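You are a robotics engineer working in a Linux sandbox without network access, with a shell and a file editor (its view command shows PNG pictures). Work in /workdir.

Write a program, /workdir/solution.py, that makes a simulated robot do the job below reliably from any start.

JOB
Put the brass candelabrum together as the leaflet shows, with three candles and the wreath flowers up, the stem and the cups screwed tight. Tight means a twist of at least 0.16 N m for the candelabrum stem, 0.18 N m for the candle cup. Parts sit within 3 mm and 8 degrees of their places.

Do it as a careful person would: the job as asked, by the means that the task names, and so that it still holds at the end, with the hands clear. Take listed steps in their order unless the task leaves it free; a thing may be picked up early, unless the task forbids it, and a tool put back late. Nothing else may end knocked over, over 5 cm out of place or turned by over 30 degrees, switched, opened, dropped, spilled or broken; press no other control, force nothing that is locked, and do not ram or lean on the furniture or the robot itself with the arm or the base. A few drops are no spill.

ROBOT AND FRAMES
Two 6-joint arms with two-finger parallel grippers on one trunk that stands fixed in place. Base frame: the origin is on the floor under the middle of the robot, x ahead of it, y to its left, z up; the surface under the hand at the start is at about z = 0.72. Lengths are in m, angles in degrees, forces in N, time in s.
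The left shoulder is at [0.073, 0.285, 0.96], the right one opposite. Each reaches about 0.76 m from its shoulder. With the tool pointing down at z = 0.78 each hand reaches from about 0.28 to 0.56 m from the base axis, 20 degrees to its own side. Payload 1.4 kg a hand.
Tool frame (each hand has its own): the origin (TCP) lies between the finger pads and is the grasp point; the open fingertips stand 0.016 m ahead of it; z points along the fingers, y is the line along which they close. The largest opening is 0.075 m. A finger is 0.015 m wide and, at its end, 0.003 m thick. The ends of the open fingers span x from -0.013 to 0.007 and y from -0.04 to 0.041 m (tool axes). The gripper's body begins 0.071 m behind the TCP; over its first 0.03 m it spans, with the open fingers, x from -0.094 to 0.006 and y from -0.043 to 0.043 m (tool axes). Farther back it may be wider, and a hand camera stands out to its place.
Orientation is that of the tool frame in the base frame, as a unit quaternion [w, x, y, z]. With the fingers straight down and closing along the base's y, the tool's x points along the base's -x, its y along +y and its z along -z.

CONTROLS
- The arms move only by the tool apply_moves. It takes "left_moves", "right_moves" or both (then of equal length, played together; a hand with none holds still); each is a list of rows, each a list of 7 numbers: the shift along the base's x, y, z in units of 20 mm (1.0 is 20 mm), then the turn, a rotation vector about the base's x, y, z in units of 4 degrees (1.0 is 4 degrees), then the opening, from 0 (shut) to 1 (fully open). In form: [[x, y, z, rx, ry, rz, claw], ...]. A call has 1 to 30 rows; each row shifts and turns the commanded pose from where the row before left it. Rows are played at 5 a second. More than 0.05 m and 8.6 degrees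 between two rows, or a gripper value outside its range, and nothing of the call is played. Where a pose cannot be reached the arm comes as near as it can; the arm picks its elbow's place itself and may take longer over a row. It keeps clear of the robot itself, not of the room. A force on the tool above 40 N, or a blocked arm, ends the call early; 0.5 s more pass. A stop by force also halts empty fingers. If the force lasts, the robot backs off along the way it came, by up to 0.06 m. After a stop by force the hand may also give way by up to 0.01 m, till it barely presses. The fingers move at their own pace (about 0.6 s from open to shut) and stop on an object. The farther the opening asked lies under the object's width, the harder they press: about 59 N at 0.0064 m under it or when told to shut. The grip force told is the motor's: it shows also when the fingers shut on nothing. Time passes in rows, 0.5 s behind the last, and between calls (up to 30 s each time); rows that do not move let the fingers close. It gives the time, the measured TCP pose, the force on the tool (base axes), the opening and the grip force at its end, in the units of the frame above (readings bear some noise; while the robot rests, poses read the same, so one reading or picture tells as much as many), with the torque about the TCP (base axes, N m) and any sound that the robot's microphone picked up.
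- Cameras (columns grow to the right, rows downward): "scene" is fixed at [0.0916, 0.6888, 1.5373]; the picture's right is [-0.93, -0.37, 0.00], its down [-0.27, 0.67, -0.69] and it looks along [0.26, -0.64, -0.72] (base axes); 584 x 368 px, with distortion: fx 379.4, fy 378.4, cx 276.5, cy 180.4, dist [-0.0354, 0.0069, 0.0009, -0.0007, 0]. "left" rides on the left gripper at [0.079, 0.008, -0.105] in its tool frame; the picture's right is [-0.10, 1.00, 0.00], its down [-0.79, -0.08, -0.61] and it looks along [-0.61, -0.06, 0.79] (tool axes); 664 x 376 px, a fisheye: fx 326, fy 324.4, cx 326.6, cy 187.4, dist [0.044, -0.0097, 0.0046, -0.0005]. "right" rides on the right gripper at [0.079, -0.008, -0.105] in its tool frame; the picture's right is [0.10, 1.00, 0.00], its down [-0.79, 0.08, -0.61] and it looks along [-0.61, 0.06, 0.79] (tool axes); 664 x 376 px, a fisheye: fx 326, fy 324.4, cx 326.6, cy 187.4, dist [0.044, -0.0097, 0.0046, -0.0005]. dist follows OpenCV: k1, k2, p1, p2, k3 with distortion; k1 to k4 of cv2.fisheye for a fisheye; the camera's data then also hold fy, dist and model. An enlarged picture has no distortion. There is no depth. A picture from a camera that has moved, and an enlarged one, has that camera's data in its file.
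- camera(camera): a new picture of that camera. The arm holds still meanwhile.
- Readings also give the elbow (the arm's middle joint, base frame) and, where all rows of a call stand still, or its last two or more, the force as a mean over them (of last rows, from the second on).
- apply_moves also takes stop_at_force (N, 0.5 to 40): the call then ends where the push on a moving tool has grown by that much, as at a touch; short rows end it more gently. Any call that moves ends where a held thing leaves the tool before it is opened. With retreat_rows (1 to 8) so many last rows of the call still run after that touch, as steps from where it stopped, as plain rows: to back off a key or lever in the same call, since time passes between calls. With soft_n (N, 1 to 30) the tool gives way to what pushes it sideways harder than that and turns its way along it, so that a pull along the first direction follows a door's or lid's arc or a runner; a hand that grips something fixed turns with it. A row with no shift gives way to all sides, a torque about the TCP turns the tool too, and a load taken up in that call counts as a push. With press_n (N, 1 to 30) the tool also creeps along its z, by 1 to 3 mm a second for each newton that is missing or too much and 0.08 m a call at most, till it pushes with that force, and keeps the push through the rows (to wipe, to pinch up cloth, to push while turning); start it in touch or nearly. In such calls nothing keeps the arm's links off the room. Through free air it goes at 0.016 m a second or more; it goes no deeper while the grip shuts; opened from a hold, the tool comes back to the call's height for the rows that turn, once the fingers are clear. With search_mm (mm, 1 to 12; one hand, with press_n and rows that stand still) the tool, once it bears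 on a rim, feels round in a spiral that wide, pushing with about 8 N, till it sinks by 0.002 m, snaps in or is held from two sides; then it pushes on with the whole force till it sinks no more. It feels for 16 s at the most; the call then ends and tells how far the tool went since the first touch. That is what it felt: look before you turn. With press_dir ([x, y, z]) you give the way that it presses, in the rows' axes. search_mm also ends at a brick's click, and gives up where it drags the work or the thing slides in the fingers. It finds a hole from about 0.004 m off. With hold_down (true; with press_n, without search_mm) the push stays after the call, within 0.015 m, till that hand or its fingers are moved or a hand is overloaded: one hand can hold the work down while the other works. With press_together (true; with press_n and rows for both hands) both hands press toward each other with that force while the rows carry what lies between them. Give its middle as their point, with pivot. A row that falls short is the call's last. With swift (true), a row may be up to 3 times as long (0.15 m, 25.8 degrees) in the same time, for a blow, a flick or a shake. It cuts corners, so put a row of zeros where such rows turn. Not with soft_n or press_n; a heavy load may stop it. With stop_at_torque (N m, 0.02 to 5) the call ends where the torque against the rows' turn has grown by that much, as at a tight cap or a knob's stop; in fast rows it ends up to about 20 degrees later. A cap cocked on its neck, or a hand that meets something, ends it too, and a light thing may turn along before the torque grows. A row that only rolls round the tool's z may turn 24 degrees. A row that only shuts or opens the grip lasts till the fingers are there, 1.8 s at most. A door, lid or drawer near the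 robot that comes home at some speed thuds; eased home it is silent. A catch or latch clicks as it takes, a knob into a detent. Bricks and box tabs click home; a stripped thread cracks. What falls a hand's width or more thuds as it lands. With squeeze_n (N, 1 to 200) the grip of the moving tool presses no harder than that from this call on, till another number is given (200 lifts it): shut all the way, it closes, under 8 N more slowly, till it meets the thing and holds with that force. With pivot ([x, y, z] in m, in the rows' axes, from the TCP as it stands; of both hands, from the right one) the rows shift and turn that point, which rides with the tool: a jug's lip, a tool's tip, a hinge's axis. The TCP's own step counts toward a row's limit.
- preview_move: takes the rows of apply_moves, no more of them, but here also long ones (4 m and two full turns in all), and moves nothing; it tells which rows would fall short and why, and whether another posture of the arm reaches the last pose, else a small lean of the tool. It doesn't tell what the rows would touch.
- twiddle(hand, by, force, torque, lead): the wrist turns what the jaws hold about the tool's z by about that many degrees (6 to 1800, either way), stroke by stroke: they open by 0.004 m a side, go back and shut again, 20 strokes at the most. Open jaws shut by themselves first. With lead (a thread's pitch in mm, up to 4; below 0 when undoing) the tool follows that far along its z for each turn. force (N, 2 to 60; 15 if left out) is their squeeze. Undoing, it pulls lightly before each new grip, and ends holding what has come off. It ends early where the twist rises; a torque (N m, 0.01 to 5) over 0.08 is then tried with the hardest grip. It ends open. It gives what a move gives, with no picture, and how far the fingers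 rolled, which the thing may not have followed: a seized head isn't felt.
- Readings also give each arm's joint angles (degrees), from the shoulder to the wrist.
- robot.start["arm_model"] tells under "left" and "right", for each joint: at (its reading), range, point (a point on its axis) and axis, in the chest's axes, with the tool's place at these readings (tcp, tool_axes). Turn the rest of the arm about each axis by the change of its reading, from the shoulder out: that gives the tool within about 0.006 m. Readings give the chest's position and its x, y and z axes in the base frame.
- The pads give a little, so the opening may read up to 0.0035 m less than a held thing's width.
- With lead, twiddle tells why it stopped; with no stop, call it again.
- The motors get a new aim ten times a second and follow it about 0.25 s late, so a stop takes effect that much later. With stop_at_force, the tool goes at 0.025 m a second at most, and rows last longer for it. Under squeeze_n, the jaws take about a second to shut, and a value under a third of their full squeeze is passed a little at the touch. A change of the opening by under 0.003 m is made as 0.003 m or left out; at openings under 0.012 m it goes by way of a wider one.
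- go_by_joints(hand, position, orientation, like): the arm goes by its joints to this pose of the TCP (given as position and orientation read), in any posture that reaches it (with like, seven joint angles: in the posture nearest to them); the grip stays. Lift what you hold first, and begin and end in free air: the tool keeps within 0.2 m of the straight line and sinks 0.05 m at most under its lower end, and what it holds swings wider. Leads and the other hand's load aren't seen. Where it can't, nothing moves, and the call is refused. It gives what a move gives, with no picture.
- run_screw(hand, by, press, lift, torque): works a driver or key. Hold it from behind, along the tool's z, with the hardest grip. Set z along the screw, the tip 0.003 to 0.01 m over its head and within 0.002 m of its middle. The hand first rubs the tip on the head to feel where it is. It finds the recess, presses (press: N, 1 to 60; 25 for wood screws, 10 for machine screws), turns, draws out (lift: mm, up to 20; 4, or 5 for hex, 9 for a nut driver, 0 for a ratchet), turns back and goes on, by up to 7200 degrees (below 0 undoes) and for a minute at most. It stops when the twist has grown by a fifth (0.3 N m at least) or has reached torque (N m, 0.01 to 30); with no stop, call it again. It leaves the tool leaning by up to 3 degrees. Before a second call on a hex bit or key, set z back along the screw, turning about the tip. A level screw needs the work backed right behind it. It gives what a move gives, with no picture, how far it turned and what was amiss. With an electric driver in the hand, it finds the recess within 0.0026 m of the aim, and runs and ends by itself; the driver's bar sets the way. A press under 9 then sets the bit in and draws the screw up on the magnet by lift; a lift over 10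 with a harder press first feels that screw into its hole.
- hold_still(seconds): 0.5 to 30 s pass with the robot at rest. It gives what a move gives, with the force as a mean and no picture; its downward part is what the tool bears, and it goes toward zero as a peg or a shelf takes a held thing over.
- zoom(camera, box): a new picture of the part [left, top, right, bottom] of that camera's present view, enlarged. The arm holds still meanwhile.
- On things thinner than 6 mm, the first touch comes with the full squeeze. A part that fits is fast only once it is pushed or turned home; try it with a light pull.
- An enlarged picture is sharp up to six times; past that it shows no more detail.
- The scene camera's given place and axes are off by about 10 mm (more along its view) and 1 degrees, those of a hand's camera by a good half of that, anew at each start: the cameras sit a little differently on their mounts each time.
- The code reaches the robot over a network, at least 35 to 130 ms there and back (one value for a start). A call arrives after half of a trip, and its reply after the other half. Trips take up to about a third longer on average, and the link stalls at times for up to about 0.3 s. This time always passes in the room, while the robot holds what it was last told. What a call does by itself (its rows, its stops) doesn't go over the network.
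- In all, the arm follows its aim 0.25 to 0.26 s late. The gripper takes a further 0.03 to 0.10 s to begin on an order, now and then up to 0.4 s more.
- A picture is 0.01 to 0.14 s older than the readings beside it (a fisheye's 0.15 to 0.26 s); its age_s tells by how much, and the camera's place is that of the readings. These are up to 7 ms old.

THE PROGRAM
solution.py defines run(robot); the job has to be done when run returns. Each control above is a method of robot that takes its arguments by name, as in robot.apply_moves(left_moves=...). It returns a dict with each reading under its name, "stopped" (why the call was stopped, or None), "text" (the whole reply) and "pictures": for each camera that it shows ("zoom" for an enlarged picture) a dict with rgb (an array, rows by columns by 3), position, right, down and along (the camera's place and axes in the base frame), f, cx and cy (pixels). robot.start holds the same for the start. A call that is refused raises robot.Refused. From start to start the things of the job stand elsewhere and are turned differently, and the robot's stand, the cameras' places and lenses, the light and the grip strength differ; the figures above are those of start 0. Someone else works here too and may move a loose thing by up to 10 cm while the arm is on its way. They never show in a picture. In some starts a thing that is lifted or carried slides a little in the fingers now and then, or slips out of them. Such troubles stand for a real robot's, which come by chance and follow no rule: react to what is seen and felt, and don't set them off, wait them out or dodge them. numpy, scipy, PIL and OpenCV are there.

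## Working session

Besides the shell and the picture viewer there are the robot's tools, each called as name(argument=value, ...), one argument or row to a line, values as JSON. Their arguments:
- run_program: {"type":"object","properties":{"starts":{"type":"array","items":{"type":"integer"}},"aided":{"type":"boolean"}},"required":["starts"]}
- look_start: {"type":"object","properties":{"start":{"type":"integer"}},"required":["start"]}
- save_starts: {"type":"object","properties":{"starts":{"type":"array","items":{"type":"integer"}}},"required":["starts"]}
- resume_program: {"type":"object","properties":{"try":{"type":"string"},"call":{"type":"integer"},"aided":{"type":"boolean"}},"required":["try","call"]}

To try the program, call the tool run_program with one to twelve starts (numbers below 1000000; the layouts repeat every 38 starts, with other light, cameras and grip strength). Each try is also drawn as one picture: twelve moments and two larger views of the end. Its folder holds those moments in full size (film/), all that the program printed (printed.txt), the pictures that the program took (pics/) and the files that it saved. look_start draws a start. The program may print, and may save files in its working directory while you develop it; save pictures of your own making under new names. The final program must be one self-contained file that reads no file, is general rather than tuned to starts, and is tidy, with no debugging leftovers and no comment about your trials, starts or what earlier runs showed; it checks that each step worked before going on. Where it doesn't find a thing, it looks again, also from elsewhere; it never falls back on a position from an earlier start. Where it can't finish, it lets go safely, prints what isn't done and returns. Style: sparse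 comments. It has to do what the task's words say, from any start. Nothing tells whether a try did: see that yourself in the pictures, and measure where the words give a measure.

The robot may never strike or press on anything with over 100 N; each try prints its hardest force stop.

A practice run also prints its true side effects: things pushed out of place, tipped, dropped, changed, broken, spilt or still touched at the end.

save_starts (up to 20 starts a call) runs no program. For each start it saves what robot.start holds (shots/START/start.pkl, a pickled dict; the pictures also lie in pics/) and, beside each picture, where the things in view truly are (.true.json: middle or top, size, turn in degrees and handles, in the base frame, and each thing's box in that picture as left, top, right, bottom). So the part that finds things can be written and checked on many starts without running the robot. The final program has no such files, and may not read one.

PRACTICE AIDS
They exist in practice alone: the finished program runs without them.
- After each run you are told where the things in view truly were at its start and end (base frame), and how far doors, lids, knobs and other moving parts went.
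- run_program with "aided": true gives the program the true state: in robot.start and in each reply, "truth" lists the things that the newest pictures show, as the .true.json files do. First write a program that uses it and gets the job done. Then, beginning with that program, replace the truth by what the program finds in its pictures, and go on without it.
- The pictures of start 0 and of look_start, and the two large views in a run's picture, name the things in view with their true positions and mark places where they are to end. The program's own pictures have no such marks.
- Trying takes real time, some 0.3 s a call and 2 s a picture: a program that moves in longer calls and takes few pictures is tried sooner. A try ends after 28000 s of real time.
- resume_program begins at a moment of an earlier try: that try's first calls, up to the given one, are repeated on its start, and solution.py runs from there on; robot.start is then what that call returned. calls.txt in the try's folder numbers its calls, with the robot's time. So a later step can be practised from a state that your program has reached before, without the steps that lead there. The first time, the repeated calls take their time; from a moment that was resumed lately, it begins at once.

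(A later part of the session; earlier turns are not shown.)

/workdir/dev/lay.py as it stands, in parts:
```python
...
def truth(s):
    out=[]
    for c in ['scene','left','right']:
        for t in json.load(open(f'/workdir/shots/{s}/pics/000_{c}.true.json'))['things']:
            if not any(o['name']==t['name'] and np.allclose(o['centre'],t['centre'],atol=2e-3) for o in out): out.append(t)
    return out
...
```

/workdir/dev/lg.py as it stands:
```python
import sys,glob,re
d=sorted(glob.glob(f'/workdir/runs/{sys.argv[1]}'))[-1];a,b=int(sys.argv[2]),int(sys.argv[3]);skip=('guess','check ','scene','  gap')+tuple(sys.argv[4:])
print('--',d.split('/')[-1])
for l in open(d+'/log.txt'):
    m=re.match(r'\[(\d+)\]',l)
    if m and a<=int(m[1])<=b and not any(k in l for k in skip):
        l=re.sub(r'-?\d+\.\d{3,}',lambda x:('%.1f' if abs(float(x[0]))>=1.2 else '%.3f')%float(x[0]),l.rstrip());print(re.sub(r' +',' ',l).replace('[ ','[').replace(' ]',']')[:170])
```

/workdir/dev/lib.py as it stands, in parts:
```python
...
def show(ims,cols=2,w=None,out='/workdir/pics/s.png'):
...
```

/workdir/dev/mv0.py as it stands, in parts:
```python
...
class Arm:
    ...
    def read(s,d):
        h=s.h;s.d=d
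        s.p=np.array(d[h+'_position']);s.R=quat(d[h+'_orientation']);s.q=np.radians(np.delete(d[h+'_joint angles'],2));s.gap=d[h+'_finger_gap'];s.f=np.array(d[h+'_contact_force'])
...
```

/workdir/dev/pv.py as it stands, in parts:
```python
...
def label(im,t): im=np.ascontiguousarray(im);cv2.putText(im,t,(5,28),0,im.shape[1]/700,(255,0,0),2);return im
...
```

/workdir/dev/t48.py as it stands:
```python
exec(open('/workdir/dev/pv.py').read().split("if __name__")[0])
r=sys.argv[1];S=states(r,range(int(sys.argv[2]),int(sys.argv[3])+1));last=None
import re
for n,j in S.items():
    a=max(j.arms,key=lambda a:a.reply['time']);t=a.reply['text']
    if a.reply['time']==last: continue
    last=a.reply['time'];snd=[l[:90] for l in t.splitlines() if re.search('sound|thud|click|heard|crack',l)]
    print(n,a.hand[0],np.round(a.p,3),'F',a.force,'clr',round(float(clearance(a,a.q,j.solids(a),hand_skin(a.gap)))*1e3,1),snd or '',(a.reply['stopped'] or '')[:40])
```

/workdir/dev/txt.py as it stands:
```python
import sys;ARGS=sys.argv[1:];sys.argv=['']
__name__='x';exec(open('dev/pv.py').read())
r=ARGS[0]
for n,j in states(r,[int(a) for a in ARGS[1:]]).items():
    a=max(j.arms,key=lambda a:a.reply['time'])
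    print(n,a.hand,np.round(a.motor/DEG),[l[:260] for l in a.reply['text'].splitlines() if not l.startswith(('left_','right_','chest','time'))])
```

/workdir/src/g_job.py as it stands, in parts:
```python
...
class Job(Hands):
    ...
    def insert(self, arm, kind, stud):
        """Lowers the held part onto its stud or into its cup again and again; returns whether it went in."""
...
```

View /workdir/runs/064_start59/film.png

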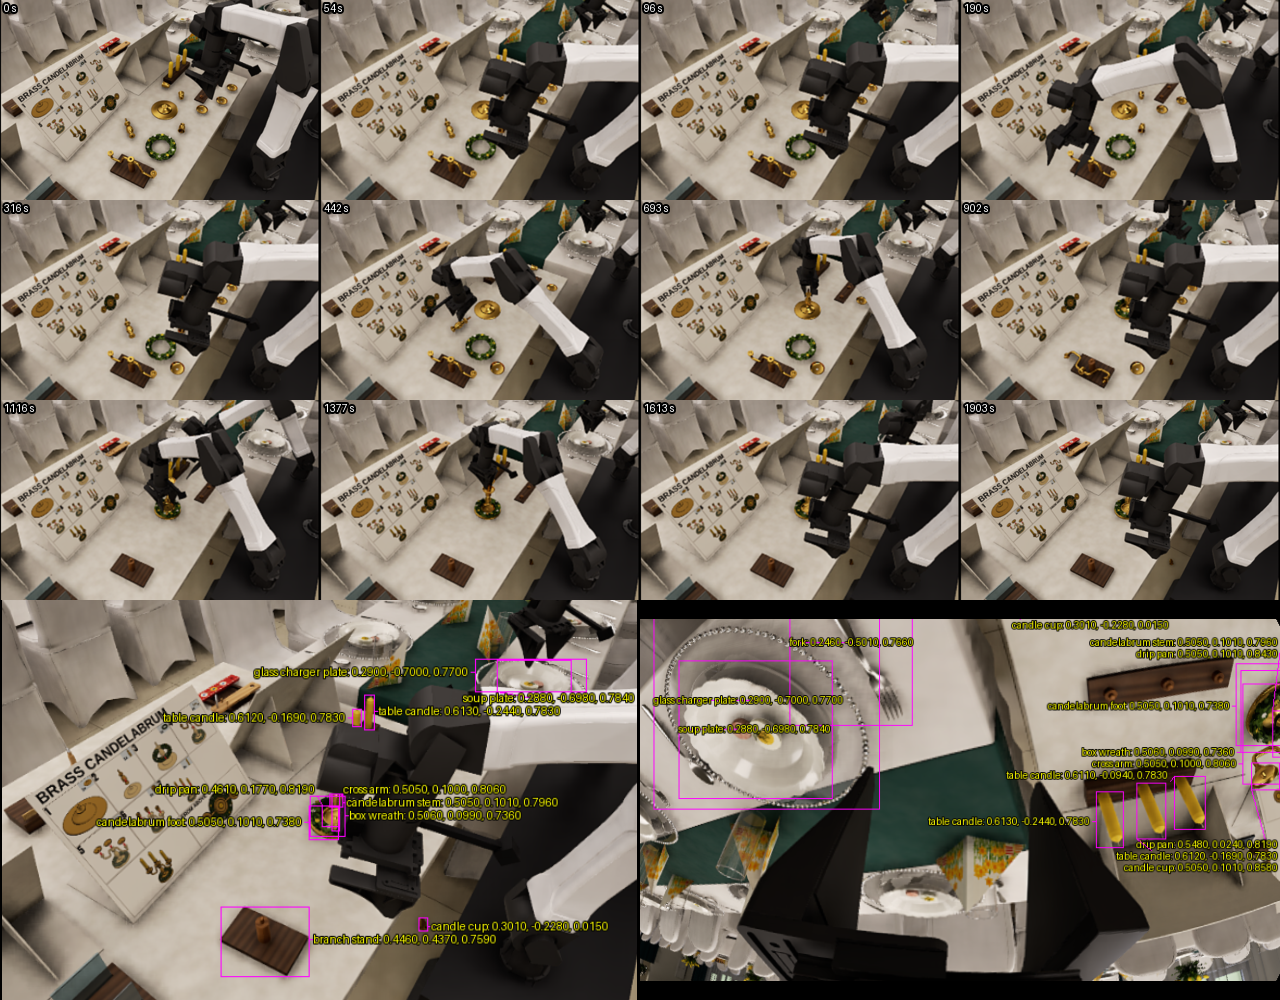

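```bash
cd /workdir; cat src/e_find.py
```

```text
# ---------------------------------------------------------------- finding the things

CELL = 0.002
GRID = np.stack(np.meshgrid(np.arange(0.11, 0.76, CELL), np.arange(-0.62, 0.7, CELL), TABLE, indexing="ij"), -1)[:, :, 0]
GOLD, GREEN, WOOD, CLOTH = range(4)
COUNTS = {"foot": 1, "wreath": 1, "cross": 1, "stem": 1, "candle": 3, "pan": 3, "cup": 3}
SIZES = {"foot": 0.062, "stem": 0.055, "wreath": 0.06, "cross": 0.1, "pan": 0.028, "cup": 0.024, "candle": 0.06}
# Per kind and whether it lies: the height it rests at, the slices (mm) that show it, the step of the turns tried.
POSES = {
    ("foot", False): (0.0, (5,), 360), ("wreath", False): (0.0, (14,), 360), ("cross", False): (0.062, (26, 52, 72), 4),
    ("stem", True): (0.0145, (14,), 8), ("stem", False): (0.0, (14, 52, 72), 360), ("pan", False): (0.0, (8,), 360),
    ("candle", True): (0.011, (14,), 8), ("candle", False): (0.006, (52, 95), 360),
    ("cup", True): (0.0145, (14,), 15), ("cup", False): (0.0, (14, 26), 360), ("cross", True): (0.013, (8, 14), 6),
}
PROPPED = spread_of(0.005, 0.005, 0.2, 0.2)


def lying(yaw, kind=None):
    rot = turn(Z * yaw) @ np.array([Z, -Y, X])
    return rot @ turn(Y * 13 * DEG) @ turn(Z * 90 * DEG) if kind == "cross" else rot


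def lies(part):
    return bool(abs(part.axis[2]) < 0.5)


def inverted(part):
    return bool(part.axis[2] <= -0.5)


def sunk(part):
    """What speaks against a pose that reaches into the table."""
    return 50 * max(TABLE - 0.002 - np.vstack(part.pieces())[:, 2].min(), 0)


def flipped(part):
    """The part turned end for end."""
    return Part(part.kind, part.at(part.height), part.rot * [1, -1, -1])


def at_rest(part, shift=0.005, rise=3e-4):
    return spread_of(shift, rise, 0.003, 0.2 if part.kind == "cross" or part.axis[2] < 0.98 else 1e-3)


def footprint(pieces, corner=GRID[0, 0], size=GRID.shape[:2]):
    mask = np.zeros(size, np.uint8)
    for piece in pieces:
        paint(mask, (piece - corner)[:, 1::-1] / CELL)
    return mask > 0


def patches(mask, least):
    labels, count = ndimage.label(mask)
    return [cells for cells in (GRID[labels == k] for k in range(1, count + 1)) if len(cells) >= least]


def box_around(cells, height):
    centre, size, yaw = cv2.minAreaRect(np.float32(cells[:, :2]))
    return box([*centre, TABLE + height / 2], np.r_[np.add(size, CELL), height] / 2, turn(Z * yaw * DEG))


def best_pose(part, views, others):
    """How well close-ups show a part at rest, and its pose; it takes several to tell a lean or an overturn."""
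    if part.kind == "wreath":
        wreath = flipped(part) if inverted(part) else part.copy()
        if fit_flowers(wreath, views, at_rest(wreath)) >= 3:
            return 1.0, wreath
        points = ring(wreath.at(0.014), wreath.axis, 0.044, 60)
        seen = np.array([v.inside(v.project(points)) & ~blocked(v.p, points, v.hands, 0.003) for v in views])
        green = np.array([leafy(sample(balanced(v), v.project(points))) for v in views])
        return 0.75 * (green & seen).sum() / max(seen.sum(), 1), flipped(wreath)
    trials, spread = ([part.copy()], at_rest(part, 0.004, 0.001)) if len(views) == 1 else ([part.copy(), flipped(part)], PROPPED)
    loose = leeway([3e-4, 1e-3, 1e-3][:len(views)])
    scores = [seek([trial], views, [spread], others, loose).shares[0] - sunk(trial) for trial in trials]
    log("   poses", np.round(scores, 2), [(np.round(k.axis, 2), round(k.middle[2], 4)) for k in trials])
    return max(scores), trials[np.argmax(scores)]


class Scan:
    """Level slices above the table: in each cell the share of the views that show gold, green, wood or cloth."""

    def __init__(self, views, hidden, screens=(), doubt=5e-4):
        self.views, self.doubt, self.layers, self.slices = views, doubt, [], {}
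        for v in views:
            image = balanced(v)
            red, green, blue = np.moveaxis(image, -1, 0)
            white, yellow, leaf = np.percentile(blue[::4, ::4], 80), yellowness(image), leafy(image)
            wood = (red > 1.13 * green) & (green < 0.6 * white) & ((yellow < 0.25) | (red > 1.6 * green))
            covered = hidden[v.hand].astype(np.uint8)
            for piece in screens:
                if ((piece - v.p) @ v.rot[:, 2]).min() > 0.03:
                    paint(covered, v.project(piece))
            seen = cv2.dilate(covered, np.ones((7, 7), np.uint8)) == 0
            seen[[0, -1]] = seen[:, [0, -1]] = False
            colours = np.stack([(yellow > 0.25) & ~leaf, leaf, wood, (np.abs(yellow) < 0.07) & (blue > 0.5 * white)], -1)
            self.layers.append(((colours & seen[..., None]).astype(np.uint8) * 255, seen.astype(np.uint8) * 255))
        self.wood = patches(ndimage.binary_opening(self.slice(8)[..., WOOD] > 0.55, iterations=3), 150)

    def slice(self, mm):
        if mm not in self.slices:
            total, count = np.zeros(GRID.shape[:2] + (4,), np.float32), np.zeros(GRID.shape[:2], np.float32)
            for v, (colours, seen) in zip(self.views, self.layers):
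                points = GRID + Z * mm * MM
                far = norm(points - v.p)
                near = (far < 0.6) & (v.p[2] - points[..., 2] > 0.35 * far)
                pixels = v.project(points[near])
                total[near] += sample(colours, pixels)
                count[near] += sample(seen, pixels)
            self.slices[mm] = total / np.maximum(count, 500)[..., None]
        return self.slices[mm]

    def guesses(self, kind, flat):
        """The places where the slices look most like a part at rest, each with its likeness."""
        height, levels, step = POSES[kind, flat]
        n = int(SIZES[kind] / CELL) + 8
        yaws = np.arange(0, 360 if flat and kind in ("stem", "cross") else 180, step) * DEG
        models = [Part(kind, Z * height, lying(yaw, kind) if flat else turn(Z * yaw)) for yaw in yaws]
        likeness = np.zeros((len(yaws),) + GRID.shape[:2], np.float32)
        for model, score in zip(models, likeness):
            model.p[:2] -= model.middle[:2]
            for mm in levels:
                cut = [piece for piece in model.pieces() if piece[:, 2].min() <= mm * MM <= piece[:, 2].max()]
                inside = footprint(cut, -np.full(3, n * CELL), (2 * n + 1,) * 2)
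                away = ndimage.distance_transform_edt(~inside)
                band = (away > 1.5) & (away < 4.5)
                image = np.ascontiguousarray(self.slice(mm)[..., GREEN if kind == "wreath" else GOLD])
                score += cv2.filter2D(image, -1, np.float32(inside / inside.sum() - band / band.sum())) / len(levels)
        best = likeness.max(0)
        for i, j in np.argwhere((best == ndimage.maximum_filter(best, 15)) & (best > (0.17 if kind == "cross" and not flat else 0.25))):
            model = models[likeness[:, i, j].argmax()]
            yield float(best[i, j]), Part(kind, GRID[i, j] + model.p, model.rot)

    def nearest(self, part):
        def cost(v):
            hidden = not v.inside(v.project(part.middle), 15) or blocked(v.p, part.middle[None], v.hands, 0.002)[0]
            return norm(v.p - part.middle) + 0.15 * (1 - unit(v.p - part.middle)[2]) + hidden

        return sorted(self.views, key=cost)[:6]

    def propped(self, part):
        """Whether a part may be leaning on a wooden holder."""
        return (part.kind in ("pan", "cross") or lies(part)) and any(norm((cells - part.middle)[:, :2]).min() < SIZES[part.kind] + 0.008 for cells in self.wood)

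    def check(self, guess, others):
        """The pose near a guess that fits the views best, and how well it does."""
        views = self.nearest(guess)
        if guess.kind == "wreath":
            return (0.8 if fit_flowers(guess, views, at_rest(guess)) >= 3 else 0.4), guess
        others = [other for other in others if norm(other.middle - guess.middle) < 0.16]
        starts = [guess, flipped(guess)] if guess.kind in ("pan", "cup") or guess.kind == "candle" and lies(guess) else [guess]
        trials = [(part, at_rest(part), 0.05 * inverted(part)) for part in starts]
        if self.propped(guess):
            if guess.kind == "cross":
                starts = [Part("cross", guess.p + Z * 0.006, guess.rot @ turn(X * lean)) for lean in (-0.2, 0.2)]
                trials = [] if lies(guess) else trials
            trials += [(Part(part.kind, part.p + Z * 0.004, part.rot), PROPPED, 0.06) for part in starts]
        loose = leeway([self.doubt] * len(views))
        scores = [fit([part], views, [spread], others, 0.005, 7, loose).shares[0] - handicap - sunk(part) for part, spread, handicap in trials]
        log("   check", guess.kind, np.round(scores, 2), trials[np.argmax(scores)][0].middle)
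        return max(scores), trials[np.argmax(scores)][0]

    def parts(self, wanted, known=(), posts=()):
        """Up to so many loose parts of each kind; a wooden post, which is yellow too, is none."""
        found = []
        guesses = [pair for kind, flat in POSES if wanted[kind] for pair in self.guesses(kind, flat)]
        for likeness, guess in sorted(guesses, key=lambda pair: -pair[0] - 3 * SIZES[pair[1].kind]):
            solids = [solid for part in (*found, *known) for solid in solids_of(part)] + [*posts] * (guess.kind != "cross")
            if sum(part.kind == guess.kind for part in found) < wanted[guess.kind] and distance(guess.middle, solids) > 0.004:
                score, part = self.check(guess, [*found, *known])
                log("  guess", guess.kind, round(likeness, 2), round(score, 2))
                if score > 0.35 and (likeness + score > 1.05 or part.kind == "cross"):
                    found.append(part)
        return found

    def near_edge(self):
        """How far ahead the table begins, on the right and on the left."""
        cloth = self.slice(0)[..., CLOTH]
        return [GRID[(cloth[:, np.abs(GRID[0, :, 1] - y) < 0.15].mean(1) > 0.4).argmax(), 0, 0] for y in (-0.27, 0.27)]

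    def holders(self, parts):
        """Solids for the wooden things; their heights follow from what they hold."""
        crosses = [part for part in parts if part.kind == "cross" and not lies(part)]
        solids = [drum(cross.at(-0.06), cross.at(0.016), 0.012) for cross in crosses]
        for cells in self.wood:
            slab = box_around(cells, 0.2)
            if any(part.kind == "candle" and distance(part.p + Z * 0.02, [slab]) < -0.008 for part in parts):
                solids.append(box_around(cells, 0.026))
            elif any(norm((cells - cross.p)[:, :2]).max() < 0.1 for cross in crosses):
                solids.append(box_around(cells, 0.012))
            else:
                solids.append(box_around(cells, 0.008 if slab.centre[1] < 0.25 else 0.13))
        return solids

    def clutter(self, parts):
        """Solids for the yellow things that are none of the parts."""
        known = ndimage.binary_dilation(footprint([piece for part in parts for piece in part.pieces()]), iterations=3)
        known |= ndimage.binary_dilation(footprint([piece for part in parts for piece in part.pieces() if piece[:, 2].max() > TABLE + 0.04]), iterations=6)
        solids, standing = [], ~known
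        for mm, top in ((14, 0.024), (26, 0.045), (52, 0.07), (72, 0.095), (95, 0.14)):
            standing = standing & (self.slice(mm)[..., GOLD] > 0.75)
            solids += [box_around(cells, top) for cells in patches(standing, 12 if mm < 20 else 40)]
            standing = ndimage.binary_dilation(standing, iterations=3) & ~known
        return solids


def leaflet(points):
    """A solid for the leaflet, which leans back and bears most of the points found above the table."""
    points = points[(points[:, 2] > TABLE + 0.025) & (norm(points - [0.65, 0.25, 0.85]) < 0.4)]
    rots = turn(np.outer(np.arange(-30, 30, 0.5) * DEG, Z)) @ turn(Y * 30 * DEG)
    depths = points @ rots[:, :, 0].T
    on = np.abs(depths - np.median(depths, 0)) < 0.004
    k = on.sum(0).argmax()
    own = points[on[:, k]] @ rots[k]
    centre = rots[k] @ (own.min(0) + own.max(0)) / 2
    return box(centre + rots[k][:, 2] * (0.85 - centre[2]) / rots[k][2, 2], (0.007, np.ptp(own[:, 1]) / 2 + 0.05, 0.165), rots[k])


def surroundings(edges, parts):
    """Solids for the neighbours' easels across the table, and for what stands on both sides."""
    rot = turn(Z * (edges[0] - edges[1]) / 0.54)
    ys = [part.middle[1] for part in parts]
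    return [box(rot @ (np.mean(edges) + 0.605, 0, TABLE), (0.2, 1, 0.012), rot),
            box(rot @ (np.mean(edges) + 0.628, 0, 0.85), (0.2, 1, 0.14), rot),
            box((0.5, min(min(ys) - 0.06, -0.46) - 0.3, 0.74), (0.4, 0.3, 0.035)),
            box((0.5, max(max(ys) + 0.12, 0.5) + 0.3, 0.78), (0.3, 0.3, 0.07))]


def recalibrate(arms, views, parts, effect, covariance):
    """Improves the calibration by the outlines of parts that rest at known heights."""
    covariance = 9 * covariance
    doubt = effect @ covariance @ effect.T + leeway([4e-4] * len(views))
    fit(parts, views, [at_rest(part, 0.01) for part in parts], rounds=7, loose=doubt)
    moved = np.concatenate([np.r_[v.fitted[0] - v.p, turn_of(v.fitted[1] @ v.rot.T)] for v in views])
    correct(arms, views, covariance @ effect.T @ np.linalg.solve(doubt, moved))
```

```bash
cd /workdir; cat src/d_plan.py; cat dev/lay.py | head -30
```

```text
# ---------------------------------------------------------------- keeping clear

Solid = collections.namedtuple("Solid", "centre rot half round")


def box(centre, half, rot=np.eye(3)):
    return Solid(np.array(centre, float), rot, np.array(half, float), False)


def drum(a, b, radius):
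    return Solid((a + b) / 2, swing(Z, (b - a) * np.sign((b - a)[2] + 1e-9)), np.array([radius, radius, norm(b - a) / 2]), True)


BULK = {
    "foot": [(62, 0, 6), (34, 6, 12), (28, 12, 15), (22, 15, 18), (16, 18, 24), (4, 24, 36)],
    "stem": [(14.5, 0, 50), (13, 50, 75), (4, 75, 104)],
    "cup": [(11, 0, 9), (15, 9, 36)],
    "pan": [(26.7, 0, 11)],
    "candle": [(11, 0, 113), (2, 113, 123)],
    "wreath": [(60, 0, 21)],
    "cross": [(13, 0, 20)],
}
FRAME = [box((0, 0, 0.84), (0.165, 0.432, 0.055)), drum(np.array([-0.04, 0, 0.89]), np.array([-0.04, 0, 1.7]), 0.05)]


def solids_of(part):
    solids = [drum(part.at(a * MM), part.at(b * MM), r * MM) for r, a, b in BULK[part.kind]]
    if part.kind == "wreath":
        solids = [drum(p, p + 0.021 * part.axis, 0.016) for p in ring(part.p, part.axis, 0.046, 14)]
    if part.kind == "cross":
        bends = np.array([(12, 11), (30, 10), (42, -34), (88, -37), (88, -19), (88, -4), (88, 8)]) * MM
        for branch in (part.p + bends * [s, 1] @ part.rot[:, ::2].T for s in (1, -1)):
            solids += [drum(a, b, r * MM) for a, b, r in zip(branch, branch[1:], (7, 7, 7, 7, 12, 4))]
    return solids


def distance(points, solids, cap=0.03):
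    """From each point to the nearest solid, up to the cap."""
    flat = points.reshape(-1, 3)
    out = np.full(len(flat), cap)
    columns = np.ascontiguousarray(flat.T, np.float32)
    low, high = columns.min(1), columns.max(1)
    for s in solids:
        reach = np.abs(s.rot) @ s.half + cap
        if (s.centre - reach > high).any() or (s.centre + reach < low).any():
            continue
        near = np.flatnonzero(np.abs(columns[1] - np.float32(s.centre[1])) < reach[1])
        for k in (0, 2):
            near = near[np.abs(columns[k, near] - s.centre[k]) < reach[k]]
        d = np.abs((flat[near] - s.centre) @ s.rot)
        d = np.c_[np.hypot(d[:, 0], d[:, 1]), d[:, 2]] - s.half[1:] if s.round else d - s.half
        out[near] = np.minimum(out[near], norm(np.maximum(d, 0)) + np.minimum(d.max(1), 0))
    return out.reshape(points.shape[:-1])


def finger_skin():
    depth, back, thick = np.array([(-70, -95, 26), (-52, -95, 22), (-47, -66, 19), (-38, -47, 16), (-15, -25, 7), (0, -14, 5), (15, -4, 3)]).T
    points = []
    for z in (15, 7, -1, -10, -20, -30, -39, -47, -52, -68):
        x0 = np.interp(z, depth, back)
        xs = np.linspace(x0, 8, int((8 - x0) / (8 - z / 6)) + 2)
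        points += [(x, y, z, 1 + (15 - z) / 20) for x in xs for y in (0, np.interp(z, depth, thick))]
    return np.array(points) * MM


def palm_skin():
    points = [*CAMERA_BODY, *CAMERA_BODY[::2] * [1, 0, 1]]
    for piece in PALM:
        low, high = piece.min(0), piece.max(0)
        grid = np.array(list(itertools.product(*[np.linspace(a, b, int((b - a) / 0.03) + 2) for a, b in zip(low, high)])))
        points += list(grid[(np.isclose(grid, low) | np.isclose(grid, high)).any(1)])
    return np.c_[points, np.full(len(points), 0.006)]


FINGER_SKIN, PALM_SKIN = finger_skin(), palm_skin()


def hand_skin(gap, held=None):
    """Points on the hand, and on a part given in the tool's frame, each with the room it needs."""
    finger = FINGER_SKIN + [0, gap / 2, 0, 0]
    skin = [finger, finger * [1, -1, 1, 1], PALM_SKIN]
    if held is not None:
        points = np.vstack([np.linspace(*np.split(piece, 2), 9).reshape(-1, 3) for piece in held.pieces()])
        points = points[np.unique(np.round(points / 0.012), axis=0, return_index=True)[1]]
        skin.append(np.c_[points, np.zeros(len(points))])
    return np.vstack(skin)


def links(arm, q):
    """Middle points along the arm's links, and their radii."""
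    p, rot, points, axes = arm.chain.frames(q)
    wrist = p - rot @ [0.044, 0, 0.1663]
    fore = points[..., 3, :] - points[..., 2, :]
    knee = points[..., 2, :] + 0.2 * fore + 0.05 * unit(np.cross(fore, axes[..., 2, :]))
    motor = wrist + 0.06 * unit(points[..., 4, :] - wrist)
    return np.stack([points[..., 1, :], points[..., 2, :], knee, points[..., 3, :], wrist, motor], -2), [0.05, 0.07, 0.085, 0.085, 0.05]


def arm_solids(arm, q=None, grown=0.008):
    q = arm.q if q is None else q
    p, rot = arm.chain.pose(q)
    joints, radii = links(arm, q)
    solids = [drum(a - r * 0.7 * unit(b - a), b + r * 0.7 * unit(b - a), r + grown) for a, b, r in zip(joints, joints[1:], radii)]
    for piece in finger_pieces(arm.gap) + PALM + [CAMERA_BODY]:
        solids.append(box(p + rot @ (piece.min(0) + piece.max(0)) / 2, np.ptp(piece, axis=0) / 2 + grown, rot))
    return solids


def clearance(arm, q, solids, skin, table=True):
    """How much room each posture leaves between the arm and the solids; the fingertips may ignore the table."""
    q = np.asarray(q)

    def spread(posture):
        p, rot = arm.chain.pose(posture)
        return p[..., None, :] + skin[:, :3] @ np.swapaxes(rot, -1, -2)

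    points = spread(q)
    room = np.minimum(distance(points, solids), points[..., 2] - TABLE + (0 if table else skin[:, 3] < 0.0025))
    if points[..., 0].min() < 0.22:
        room = np.minimum(room, distance(spread(q - arm.zero), FRAME))
    joints, _ = links(arm, q)
    beads = np.concatenate([np.linspace(joints[..., i, :], joints[..., j, :], n, axis=-2) for i, j, n in [(1, 1, 1), (2, 3, 7), (3, 4, 3), (3, 5, 3)]], -2)
    return np.minimum((room - skin[:, 3]).min(-1), np.minimum(distance(beads, [*solids, *FRAME], 0.08), beads[..., 2] - TABLE).min(-1) - 0.05)


def strain(q, room):
    """How awkward postures are."""
    return 0.3 * norm((q - EASY) * [0.5, 0.5, 0.7, 0.5, 0.9, 0.6]) + np.clip(1 - room / (14 * DEG), 0, 2) ** 2


EASY = np.array([15, 25, 95, 55, 90, 0]) * DEG


def route(arm, goal, solids, skin, room=0.018):
    """Waypoints to a posture that keep clear of the solids, or None."""
    rng = np.random.default_rng(0)
    ends = np.array([arm.q, goal])
    least = np.minimum(clearance(arm, ends, solids, skin) - 0.002, room)
    p, rot = arm.chain.pose(ends)
    shifts = np.r_[[Z * h for h in (0.04, 0.09, 0.16, 0.24)], rng.normal([-0.04, 0, 0.1], 0.06, (16, 3))]
    lifted, reach = arm.solve(p[:, None] + shifts, np.broadcast_to(rot[:, None], (2, len(shifts), 3, 3)))
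    between = ends[0] + rng.random((40, 1)) * (ends[1] - ends[0]) + rng.normal([0, -0.35, -0.1, 0, 0, 0], 0.3, (40, 6))
    spare = np.vstack([lifted[reach > 2 * DEG], np.clip(between, LOW + 5 * DEG, HIGH - 5 * DEG), PARK])
    nodes = np.vstack([ends, spare[clearance(arm, spare, solids, skin) > room]])
    at = arm.chain.pose(nodes)[0]
    cost = norm(at[:, None] - at) + 0.1 * norm(nodes[:, None] - nodes) + 0.05
    checked = set()
    for _ in range(150):
        length, before = sparse.csgraph.dijkstra(np.where(np.isinf(cost), 0, cost), indices=0, return_predecessors=True)
        if np.isinf(length[1]):
            break
        chain = [1]
        while chain[-1]:
            chain.append(before[chain[-1]])
        for i, j in set(zip(chain, chain[1:])) - checked:
            path = np.linspace(nodes[i], nodes[j], int(cost[i, j] / 0.018) + 2)
            away = norm(arm.chain.pose(path)[0][:, None] - p)
            if (clearance(arm, path, solids, skin) < np.minimum((least + 0.25 * away).min(1), room)).any():
                cost[i, j] = cost[j, i] = np.inf
                break
            checked.add((i, j))
        else:
            return nodes[chain[-2::-1]]
    return route(arm, goal, solids, skin, room / 2) if room > 0.006 else None


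def viewpoints(arm, target, solids, skin, elevations, rng, n=6000):
    """Postures from which the hand's camera sees the target, with the directions it looks in."""
    bearing, elevation, away = rng.uniform(-np.pi, np.pi, n), rng.uniform(*elevations, n) * DEG, rng.uniform(0.17, 0.38, n)
    along = heading(bearing) * np.cos(elevation)[:, None] - Z * np.sin(elevation)[:, None]
    own = unit(np.c_[rng.uniform(-0.3, 0.3, n), rng.uniform(-0.38, -0.24, n), np.ones(n)])
    rot = turn(along * rng.uniform(-np.pi, np.pi, (n, 1))) @ swing(own, along) @ arm.eye_rot.T
    q, room = arm.solve(target - along * away[:, None] - rot @ arm.eye, rot)
    cost = strain(q, room) + 4 * away
    k = np.flatnonzero(room > 3 * DEG)
    if len(k):
        k = k[clearance(arm, q[k], solids, skin) > 0.016]
    return q[k], along[k], cost[k]


def in_sight(eyes, points, solids):
    """The share of the points that each eye sees past the solids."""
    toward = eyes[:, None] - points
    beads = points[:, None] + toward[:, :, None] * np.linspace(0.05, 0.9, 24)[:, None] ** 1.3
    return (distance(beads, solids, 0.004).min(-1) > 0.001).mean(1)


def rate(arm, p, rot, solids, skin, extra=0.0, rise=0.04, most=240):
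    """The cost of each tool pose that is to be reached from above: infinite where it can't be."""
    q, room = arm.solve(p + np.linspace(0, rise, int(rise / 0.045) + 2)[:, None, None] * Z, rot)
    room = room.min(0)
    first = np.where(room > 2 * DEG, strain(q[0], room) + extra, np.inf)
    order = np.argsort(first)[:np.isfinite(first).sum()]
    cost = np.full(len(p), np.inf)
    for start in range(0, len(order), most):
        k = order[start:start + most]
        k = k[clearance(arm, q[0, k], solids, skin) > -0.0045]
        if len(k):
            free = np.minimum(clearance(arm, q[0, k], solids, skin, table=False), clearance(arm, q[1:, k], solids, skin).min(0))
            cost[k] = np.where(free > -0.0045, first[k] + 0.7 * np.maximum(1 - free / 0.007, 0) ** 2 - 700 * np.minimum(free, 0), np.inf)
        if (cost < first[order[start]] + 1).sum() > most / 12:
            break
    return cost
import json,pickle,numpy as np
def truth(s):
    out=[]
    for c in ['scene','left','right']:
        for t in json.load(open(f'/workdir/shots/{s}/pics/000_{c}.true.json'))['things']:
            if not any(o['name']==t['name'] and np.allclose(o['centre'],t['centre'],atol=2e-3) for o in out): out.append(t)
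    return out
if __name__=='__main__':
  for s in range(40):
    T=truth(s)
    d=pickle.load(open(f'/workdir/shots/{s}/start.pkl','rb'))
    print('==',s,'scene',d['pictures']['scene']['position'],d['pictures']['scene']['rgb'].shape,round(d['pictures']['scene']['f']), 'L',d['left_position'],'R',d['right_position'])
    if s<6:
      for t in sorted(T,key=lambda t:t['name']):
        print('   ',t['name'],t['centre'],t['size'],t['yaw'],t['tilt'],t['foot_top_z'],{k:v for k,v in t.items() if k not in ('name','centre','size','yaw','tilt','foot_top_z','box')})
```

```bash
cd /workdir; cat dev/pv.py | head -50; cat dev/top.py; python3 - <<'E'
import sys; sys.path.insert(0,'dev')
from lay import *
for s in range(38):
    T=truth(s)
    P=[t for t in T if t['name'] in('candle cup','drip pan','table candle','candelabrum foot','candelabrum stem','box wreath','cross arm')]
    ys=[t['centre'][1] for t in P]
    O=sorted(set(t['name'] for t in T)-set(t['name'] for t in P))
    print(s,len(P),round(min(ys),2),round(max(ys),2),[ (t['name'][:6],t['centre'][:2]) for t in T if t['name'] not in('candle cup','drip pan','table candle','candelabrum foot','candelabrum stem','box wreath','cross arm') and abs(t['centre'][1])<.55 and t['centre'][0]<.6][:4])
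E
```

```text
exec(open('/workdir/dev/lib.py').read())
import io
exec(open('/workdir/dev/jkit.py').read().split('def tell')[0])
def truths(r):
    out={}
    with open(rundir(r)+'/truth.pkl','rb') as f:
        while True:
            try: n,t=pickle.load(f);out[n]=t
            except EOFError: return out
def rd(r): return f'/workdir/runs/{r}'
rundir=lambda r:glob.glob(f'/workdir/runs/{r}')[0] if 'start' in r else sorted(glob.glob(f'/workdir/runs/{r}*'))[-1]
def states(r,ns):
    out={}
    class U(pickle.Unpickler):
        def persistent_load(s,k): return {'robot':lambda:None,'none':lambda:None,'hidden':lambda:pickle.load(open(rundir(r)+'/hidden.pkl','rb')),'class':lambda:globals()[k[1]],'rgb':lambda:np.zeros(k[1],np.uint8),'shape':lambda:SHAPES[k[1]]}[k[0]]()
    with open(rundir(r)+'/states.pkl','rb') as f:
        while True:
            try: m,b=pickle.load(f)
            except EOFError: return out
            if ns is None or m in ns:
                job=Job.__new__(Job);job.__dict__.update(U(io.BytesIO(unz(b))).load());out[m]=job
def label(im,t): im=np.ascontiguousarray(im);cv2.putText(im,t,(5,28),0,im.shape[1]/700,(255,0,0),2);return im
def pic(r,n,j):
    import json
    C=[int(l.split()[0]) for l in open(rundir(r)+'/calls.txt') if l.split()[-1]=='zoom'];F=sorted(glob.glob(rundir(r)+'/pics/*_zoom.png'),key=lambda f:int(os.path.basename(f).split('_')[0]));assert len(C)==len(F),(len(C),len(F))
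    f=F[C.index(n)];z=json.load(open(f[:-4]+'.json'));z['rgb']=cv2.imread(f)[...,::-1].copy()
    a=min(j.arms,key=lambda a:norm(a.camera()[0]-z['position']));return View(z,a),a
if __name__=='__main__':
    ims=[]
    for a in sys.argv[2:]:
        r,ns=a.split(':');ns=[int(n) for n in ns.split(',')];V=views(r);S=states(r,ns)
        for n in ns:
            for v in [v for v in V if v.call==n]:
                j=S[n];parts=j.built()+[p for p in j.parts if p.kind==v.tag and norm((p.p-j.foot.p)[:2])<.13 and p.p[2]>TABLE+.003 and p not in j.mounted.values()]
                ims.append(label(overlay(v,parts) if sys.argv[1][-1]=='o' else v.rgb,f'{r[-2:]}:{n} {v.hand}'))
    c=int(sys.argv[1].rstrip('o'));show(ims,c,min(664,1800//c))
# usage: top.py RUN_startS:n[,n] ... -> pics/s.png top view of the believed scene
import sys;ARGS=sys.argv[1:];sys.argv=['']
__name__='x';exec(open('dev/pv.py').read())
def top(j,txt='',S=700):
    im=np.full((int(.6*S),int(1.3*S),3),255,np.uint8)
    gx,gy=np.meshgrid(.72-np.arange(im.shape[0])/S,.65-np.arange(im.shape[1])/S,indexing='ij')
    for solids,col in((j.fixtures,(150,150,150)),(j.clutter,(255,80,80)),([s for p in j.parts for s in solids_of(p)],(220,160,0))):
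        for h,w in((.25,.25),(.1,.45),(.04,.7),(.012,1),(.003,1)):
            m=distance(np.dstack([gx,gy,0*gx+TABLE+h]),solids)<0
            im[m]=np.array(col)*w+255*(1-w)
    for x in(.2,.3,.4,.5,.6): im[int((.72-x)*S),::4]=0
    for y in np.arange(-.6,.61,.1): im[::4,int((.65-y)*S)]=0
    return label(im,txt)
ims=[]
for a in ARGS:
    r,ns=a.split(':');ns=[int(n) for n in ns.split(',')]
    for n,j in states(r,ns).items(): ims.append(top(j,f'{r}:{n}'))
if ims: show(ims,2,800)
0 13 -0.37 0.42 [('drip p', [0.31, -0.245]), ('candle', [0.504, -0.262])]
1 13 -0.41 0.32 [('drip p', [0.31, -0.295]), ('candle', [0.508, -0.263])]
2 13 -0.45 0.38 [('drip p', [0.31, -0.295]), ('candle', [0.477, -0.328]), ('branch', [0.398, 0.378])]
3 13 -0.47 0.36 [('drip p', [0.359, -0.303]), ('candle', [0.537, -0.311]), ('branch', [0.406, 0.358])]
4 13 -0.36 0.5 [('drip p', [0.31, -0.195]), ('candle', [0.47, -0.096])]
5 13 -0.46 0.27 [('drip p', [0.31, -0.295]), ('candle', [0.489, -0.306]), ('branch', [0.439, 0.273])]
6 13 -0.29 0.53 [('drip p', [0.348, -0.144]), ('candle', [0.48, -0.2])]
7 13 -0.37 0.49 []
8 13 -0.41 0.41 [('drip p', [0.365, -0.261]), ('candle', [0.499, -0.255]), ('branch', [0.462, 0.414])]
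9 13 -0.45 0.23 [('drip p', [0.325, -0.309]), ('candle', [0.485, -0.267]), ('branch', [0.452, 0.234])]
10 13 -0.34 0.47 []
11 13 -0.35 0.49 [('drip p', [0.36, -0.195]), ('candle', [0.539, -0.165])]
12 13 -0.43 0.28 [('drip p', [0.33, -0.277]), ('candle', [0.404, -0.352]), ('branch', [0.349, 0.276])]
13 13 -0.35 0.49 [('drip p', [0.46, -0.195]), ('branch', [0.56, 0.487])]
14 13 -0.25 0.49 [('drip p', [0.298, -0.192]), ('candle', [0.487, -0.177])]
15 13 -0.47 0.38 [('drip p', [0.41, -0.304]), ('branch', [0.488, 0.375])]
16 13 -0.32 0.52 [('drip p', [0.37, -0.157]), ('candle', [0.475, -0.121]), ('branch', [0.405, 0.518])]
17 13 -0.4 0.37 [('drip p', [0.357, -0.293])]
18 13 -0.51 0.32 [('drip p', [0.36, -0.345]), ('candle', [0.558, -0.304]), ('branch', [0.482, 0.315])]
19 13 -0.49 0.32 [('groove', [0.37, 0.47]), ('side p', [0.472, 0.488]), ('groove', [0.37, 0.53])]
20 13 -0.41 0.42 [('drip p', [0.31, -0.245]), ('candle', [0.489, -0.259])]
21 13 -0.24 0.44 [('drip p', [0.41, -0.145]), ('branch', [0.444, 0.439])]
22 13 -0.35 0.49 [('drip p', [0.36, -0.195]), ('candle', [0.545, -0.1])]
23 13 -0.39 0.35 [('drip p', [0.36, -0.295]), ('candle', [0.57, -0.285])]
24 13 -0.32 0.52 [('fork', [0.196, -0.501])]
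25 13 -0.45 0.36 [('drip p', [0.41, -0.295]), ('candle', [0.595, -0.319]), ('branch', [0.43, 0.359])]
26 13 -0.45 0.3 [('drip p', [0.31, -0.345]), ('candle', [0.524, -0.363]), ('branch', [0.351, 0.303])]
27 13 -0.31 0.5 [('drip p', [0.36, -0.145]), ('candle', [0.514, -0.143])]
28 13 -0.52 0.34 [('drip p', [0.406, -0.303]), ('candle', [0.557, -0.314])]
29 13 -0.34 0.42 [('drip p', [0.36, -0.195]), ('candle', [0.552, -0.194])]
30 13 -0.41 0.44 [('drip p', [0.31, -0.245]), ('candle', [0.482, -0.238])]
31 13 -0.35 0.5 [('drip p', [0.336, -0.178]), ('candle', [0.536, -0.249]), ('branch', [0.48, 0.499])]
32 13 -0.43 0.35 [('drip p', [0.321, -0.286]), ('candle', [0.478, -0.359])]
33 13 -0.47 0.26 [('drip p', [0.36, -0.295]), ('candle', [0.56, -0.315]), ('branch', [0.478, 0.255])]
34 13 -0.37 0.45 [('drip p', [0.281, -0.192]), ('candle', [0.488, -0.182])]
35 13 -0.39 0.39 [('drip p', [0.31, -0.245]), ('candle', [0.494, -0.282]), ('branch', [0.417, 0.387])]
36 13 -0.27 0.58 [('drip p', [0.41, -0.095]), ('candle', [0.516, -0.033]), ('fork', [0.246, -0.451])]
37 13 -0.38 0.35 [('drip p', [0.36, -0.245]), ('candle', [0.518, -0.303]), ('branch', [0.481, 0.349])]
```

```bash
cd /workdir; cat dev/lib.py | head -40; cat > /tmp/a.py <<'E'
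import sys;sys.argv=['']
__name__='x';exec(open('dev/pv.py').read())
ims=[]
for s in (21,36,14,19,28,6):
    ims.append(cv2.imread(f'shots/{s}/pics/000_scene.png')[...,::-1])
    ims.append(cv2.imread(f'shots/{s}/pics/000_right.png')[...,::-1])
ims=[label(cv2.resize(i,(600,360)),str(s)) for i,s in zip(ims,np.repeat((21,36,14,19,28,6),2))]
show(ims,4,480)
E
timeout 100 python3 /tmp/a.py
```

```text
import glob,pickle,sys,os
for _f in sorted(glob.glob('/workdir/src/*.py')): exec(compile(open(_f).read(),_f,'exec'),globals())
np.set_printoptions(precision=4,suppress=True,linewidth=150)
def rundir(r): return f'/workdir/runs/{r}' if 'start' in r else sorted(glob.glob(f'/workdir/runs/{r}*'))[-1]
def views(r,name='views',only=None):
    out=[]
    for fn in sorted(glob.glob(rundir(r)+f'/{name}*.pkl')):
        f=open(fn,'rb')
        while True:
            try: d=pickle.load(f)
            except EOFError: break
            if only and not only(d): continue
            v=View.__new__(View)
            if d['rgb'].ndim<3: d['rgb']=cv2.imdecode(d['rgb'],1)
            v.__dict__.update(d);out.append(v)
            if hasattr(v,'hands') and v.hands[0].shape[1]==3: v.hands=[ConvexHull(k).equations for k in v.hands]
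    return out
def poly(im,uv,col=(255,0,255),k=1):
    cv2.polylines(im,[np.round(((uv+.5)*k-.5)*16).astype(np.int32)],False,col,1,cv2.LINE_AA,4)
def dots(im,uv,col=(255,0,255),k=1):
    for u in np.reshape(uv,(-1,2)):
        u=np.round((u+.5)*k-.5).astype(int)
        if 0<=u[0]<im.shape[1] and 0<=u[1]<im.shape[0]: im[u[1],u[0]]=col
def show(ims,cols=2,w=None,out='/workdir/pics/s.png'):
    ims=[np.dstack([i]*3) if i.ndim==2 else i for i in ims]
    W=w or max(i.shape[1] for i in ims)
    ims=[cv2.resize(i,(W,int(i.shape[0]*W/i.shape[1])),interpolation=cv2.INTER_AREA if W<i.shape[1] else cv2.INTER_CUBIC) for i in ims]
    rows=[]
    for k in range(0,len(ims),cols):
        r=ims[k:k+cols];H=max(i.shape[0] for i in r)
        r=np.hstack([np.pad(i,((0,H-i.shape[0]),(0,0),(0,0))) for i in r]);rows.append(np.pad(r,((0,0),(0,W*cols-r.shape[1]),(0,0))))
    cv2.imwrite(out,np.vstack(rows)[...,::-1])
def rect(v,o,u,w,ur,wr,s,grid=5,gamma=1):
    """plane o+a*u+b*w, ranges in mm, s px/mm"""
    a,b=np.meshgrid(np.arange(ur[0],ur[1],1/s),np.arange(wr[1],wr[0],-1/s))
    im=sample(v.rgb,v.project(np.array(o)+MM*(a[...,None]*np.array(u)+b[...,None]*np.array(w))))
    im=(255*(im/255.)**gamma).astype(np.uint8);g=im.copy()
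    for k in range(-400,400,grid):
        x=int(round((k-ur[0])*s));y=int(round((wr[1]-k)*s))
        cv2.line(g,(x,0),(x,im.shape[0]),(0,255,255));cv2.line(g,(0,y),(im.shape[1],y),(0,255,255))
```

View /workdir/pics/s.png

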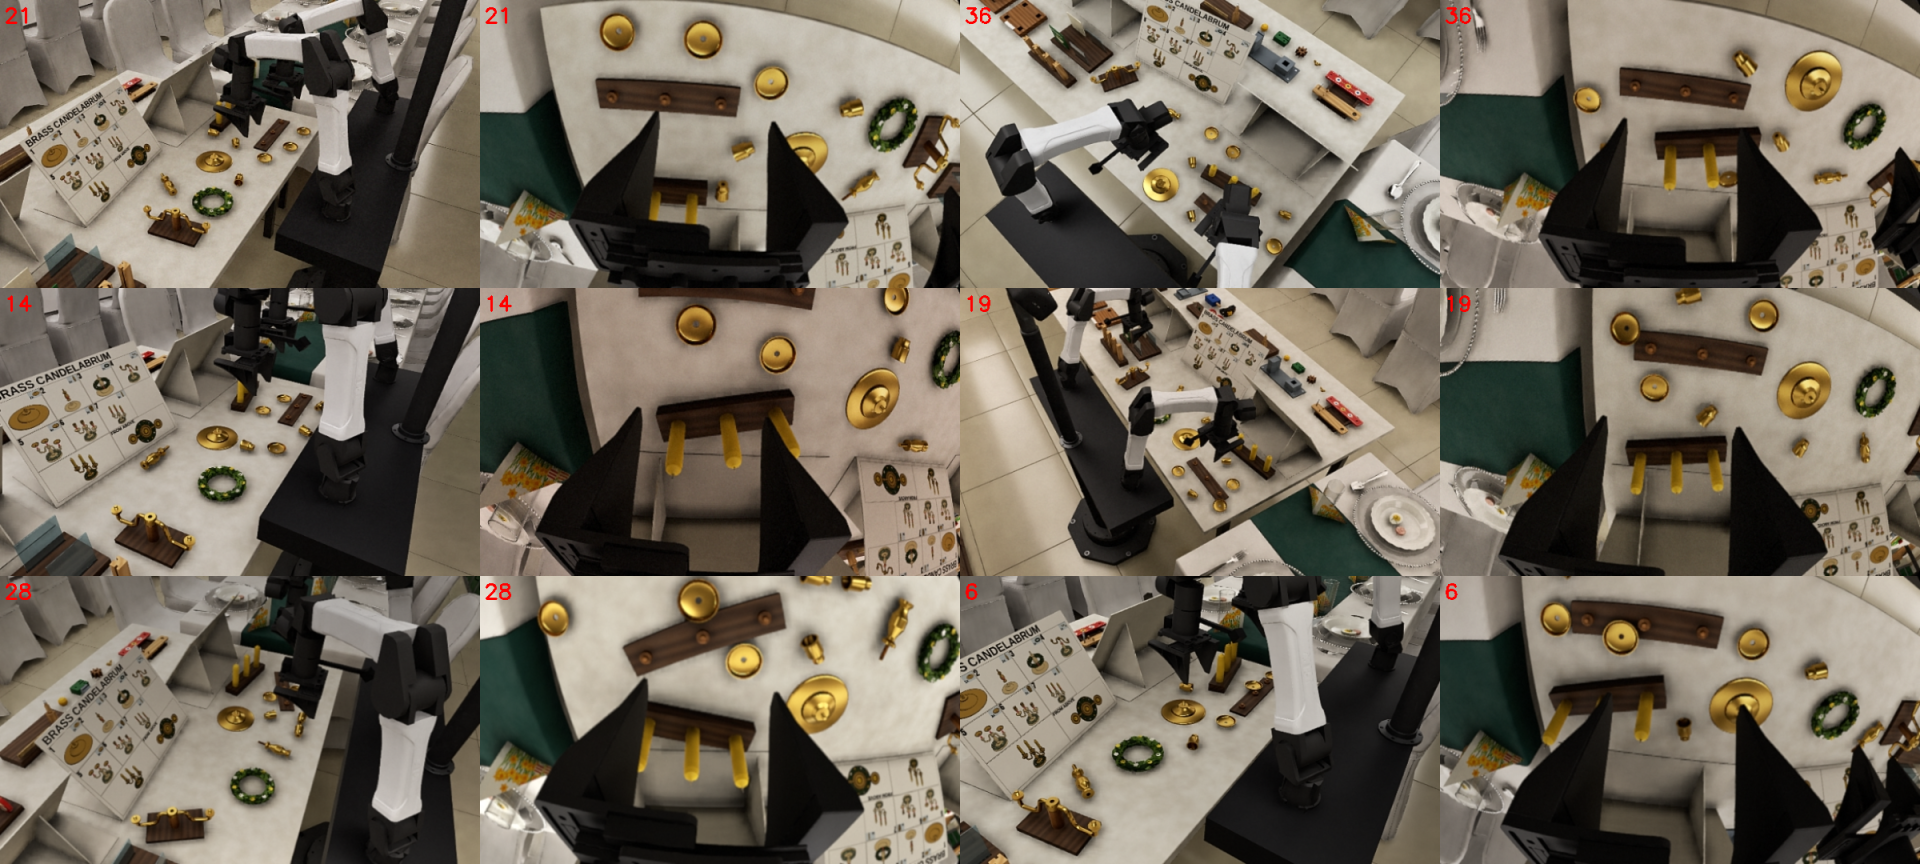

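```bash
cd /workdir; timeout 100 python3 dev/t48.py 064_start59 61 68 | cut -c1-200; timeout 100 python3 dev/txt.py 064_start59 65 66 | cut -c1-250 | head -12;  timeout 100 python3 dev/lg.py 064_start55 61 81 | cut -c1-200; timeout 100 python3 dev/t48.py 064_start55 76 82 | cut -c1-200
```

```text
61 l [0.257 0.396 1.001] F [ 0.3 -1.  -0.8] clr 24.0  
62 l [0.52  0.106 0.802] F [-6.7  2.3 -0.1] clr 24.0  
64 l [0.517 0.108 0.803] F [ 7.  -1.8  0. ] clr 24.0  
65 l [0.515 0.108 0.76 ] F [-1.8  0.5  1.1] clr -0.4  
66 l [0.525 0.104 0.766] F [ 8.  -2.9 -0.9] clr 4.2  
67 l [0.525 0.103 0.766] F [ 2.9 -1.2 -0.8] clr 4.2  
68 l [0.528 0.102 0.819] F [ 0.4 -1.1 -3. ] clr 24.0  
65 left [22. 64. 56. 52. 88.  3.] ["left joints allow a turn about the tool's z of: [120.0, -110.0]"]
66 left [21. 64. 54. 51. 88.  3.] ["left joints allow a turn about the tool's z of: [120.0, -110.0]"]
-- 064_start55
[61] watch right [0.15 -0.66 -0.74] 0.97
[63] poses [0.5] [(array([0., -0., -1.]), np.float64(0.731))]
[63] watch right [0.32 0.73 -0.6] 1.19
[65] watch right [-0.65 -0.06 -0.76] 1.33
[67] poses [0.59 1.] [(array([0.02, 0. , -1.]), np.float64(0.733)), (array([0.01, 0. , 1.]), np.float64(0.728))]
[67] refine pan 3 1.0 [4.6 0.871 1.9] [0.01 0. 1.]
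[67] watch right [0.66 0.18 -0.73] 0.9
[70] poses [0.5] [(array([-0., 0., -1.]), np.float64(0.728))]
[70] watch right [-0.24 0.7 -0.68] 1.33
[72] watch right [0.13 -0.66 -0.74] 1.37
[75] poses [0.54 0.99] [(array([-0.02, -0. , -1.]), np.float64(0.731)), (array([0.01, 0. , 1.]), np.float64(0.725))]
[75] refine pan 3 0.99 [-3.4 -0.586 -0.647] [0.01 0. 1.]
[75] spot False [0.52 -0.003 0.719] 50.3 [[0.37 -0.07 0.72]] [2.5]
[78] poses [0.98] [(array([0.01, -0. , 1.]), np.float64(0.738))]
[78] refine foot 1 0.98 [-0.354 0.817 -0.033] [0.01 -0. 1.]
[79] pick foot right [-6.0 -4.0 -5.0] tilt 20.0 [0.014 -0. 0.042]
[80] !! setback ('foot', 0) the hand met something on its way to the foot
76 r [ 0.555 -0.126  0.816] F [-2.1 -1.8  0.6] clr 21.5  
77 r [ 0.521 -0.002  0.804] F [-0.7 -1.3  1.1] clr 24.0  
79 r [ 0.513 -0.007  0.758] F [-3.7 -2.8  0.8] clr -1.6  
80 r [0.523 0.001 0.767] F [-2.6 -0.9 -1.5] clr 6.1  
81 l [0.254 0.39  1.001] F [-2.2 -1.2 -1.9] clr 24.0  
82 r [0.524 0.001 0.768] F [ 0.2 -0.2 -1.4] clr 6.4  
```

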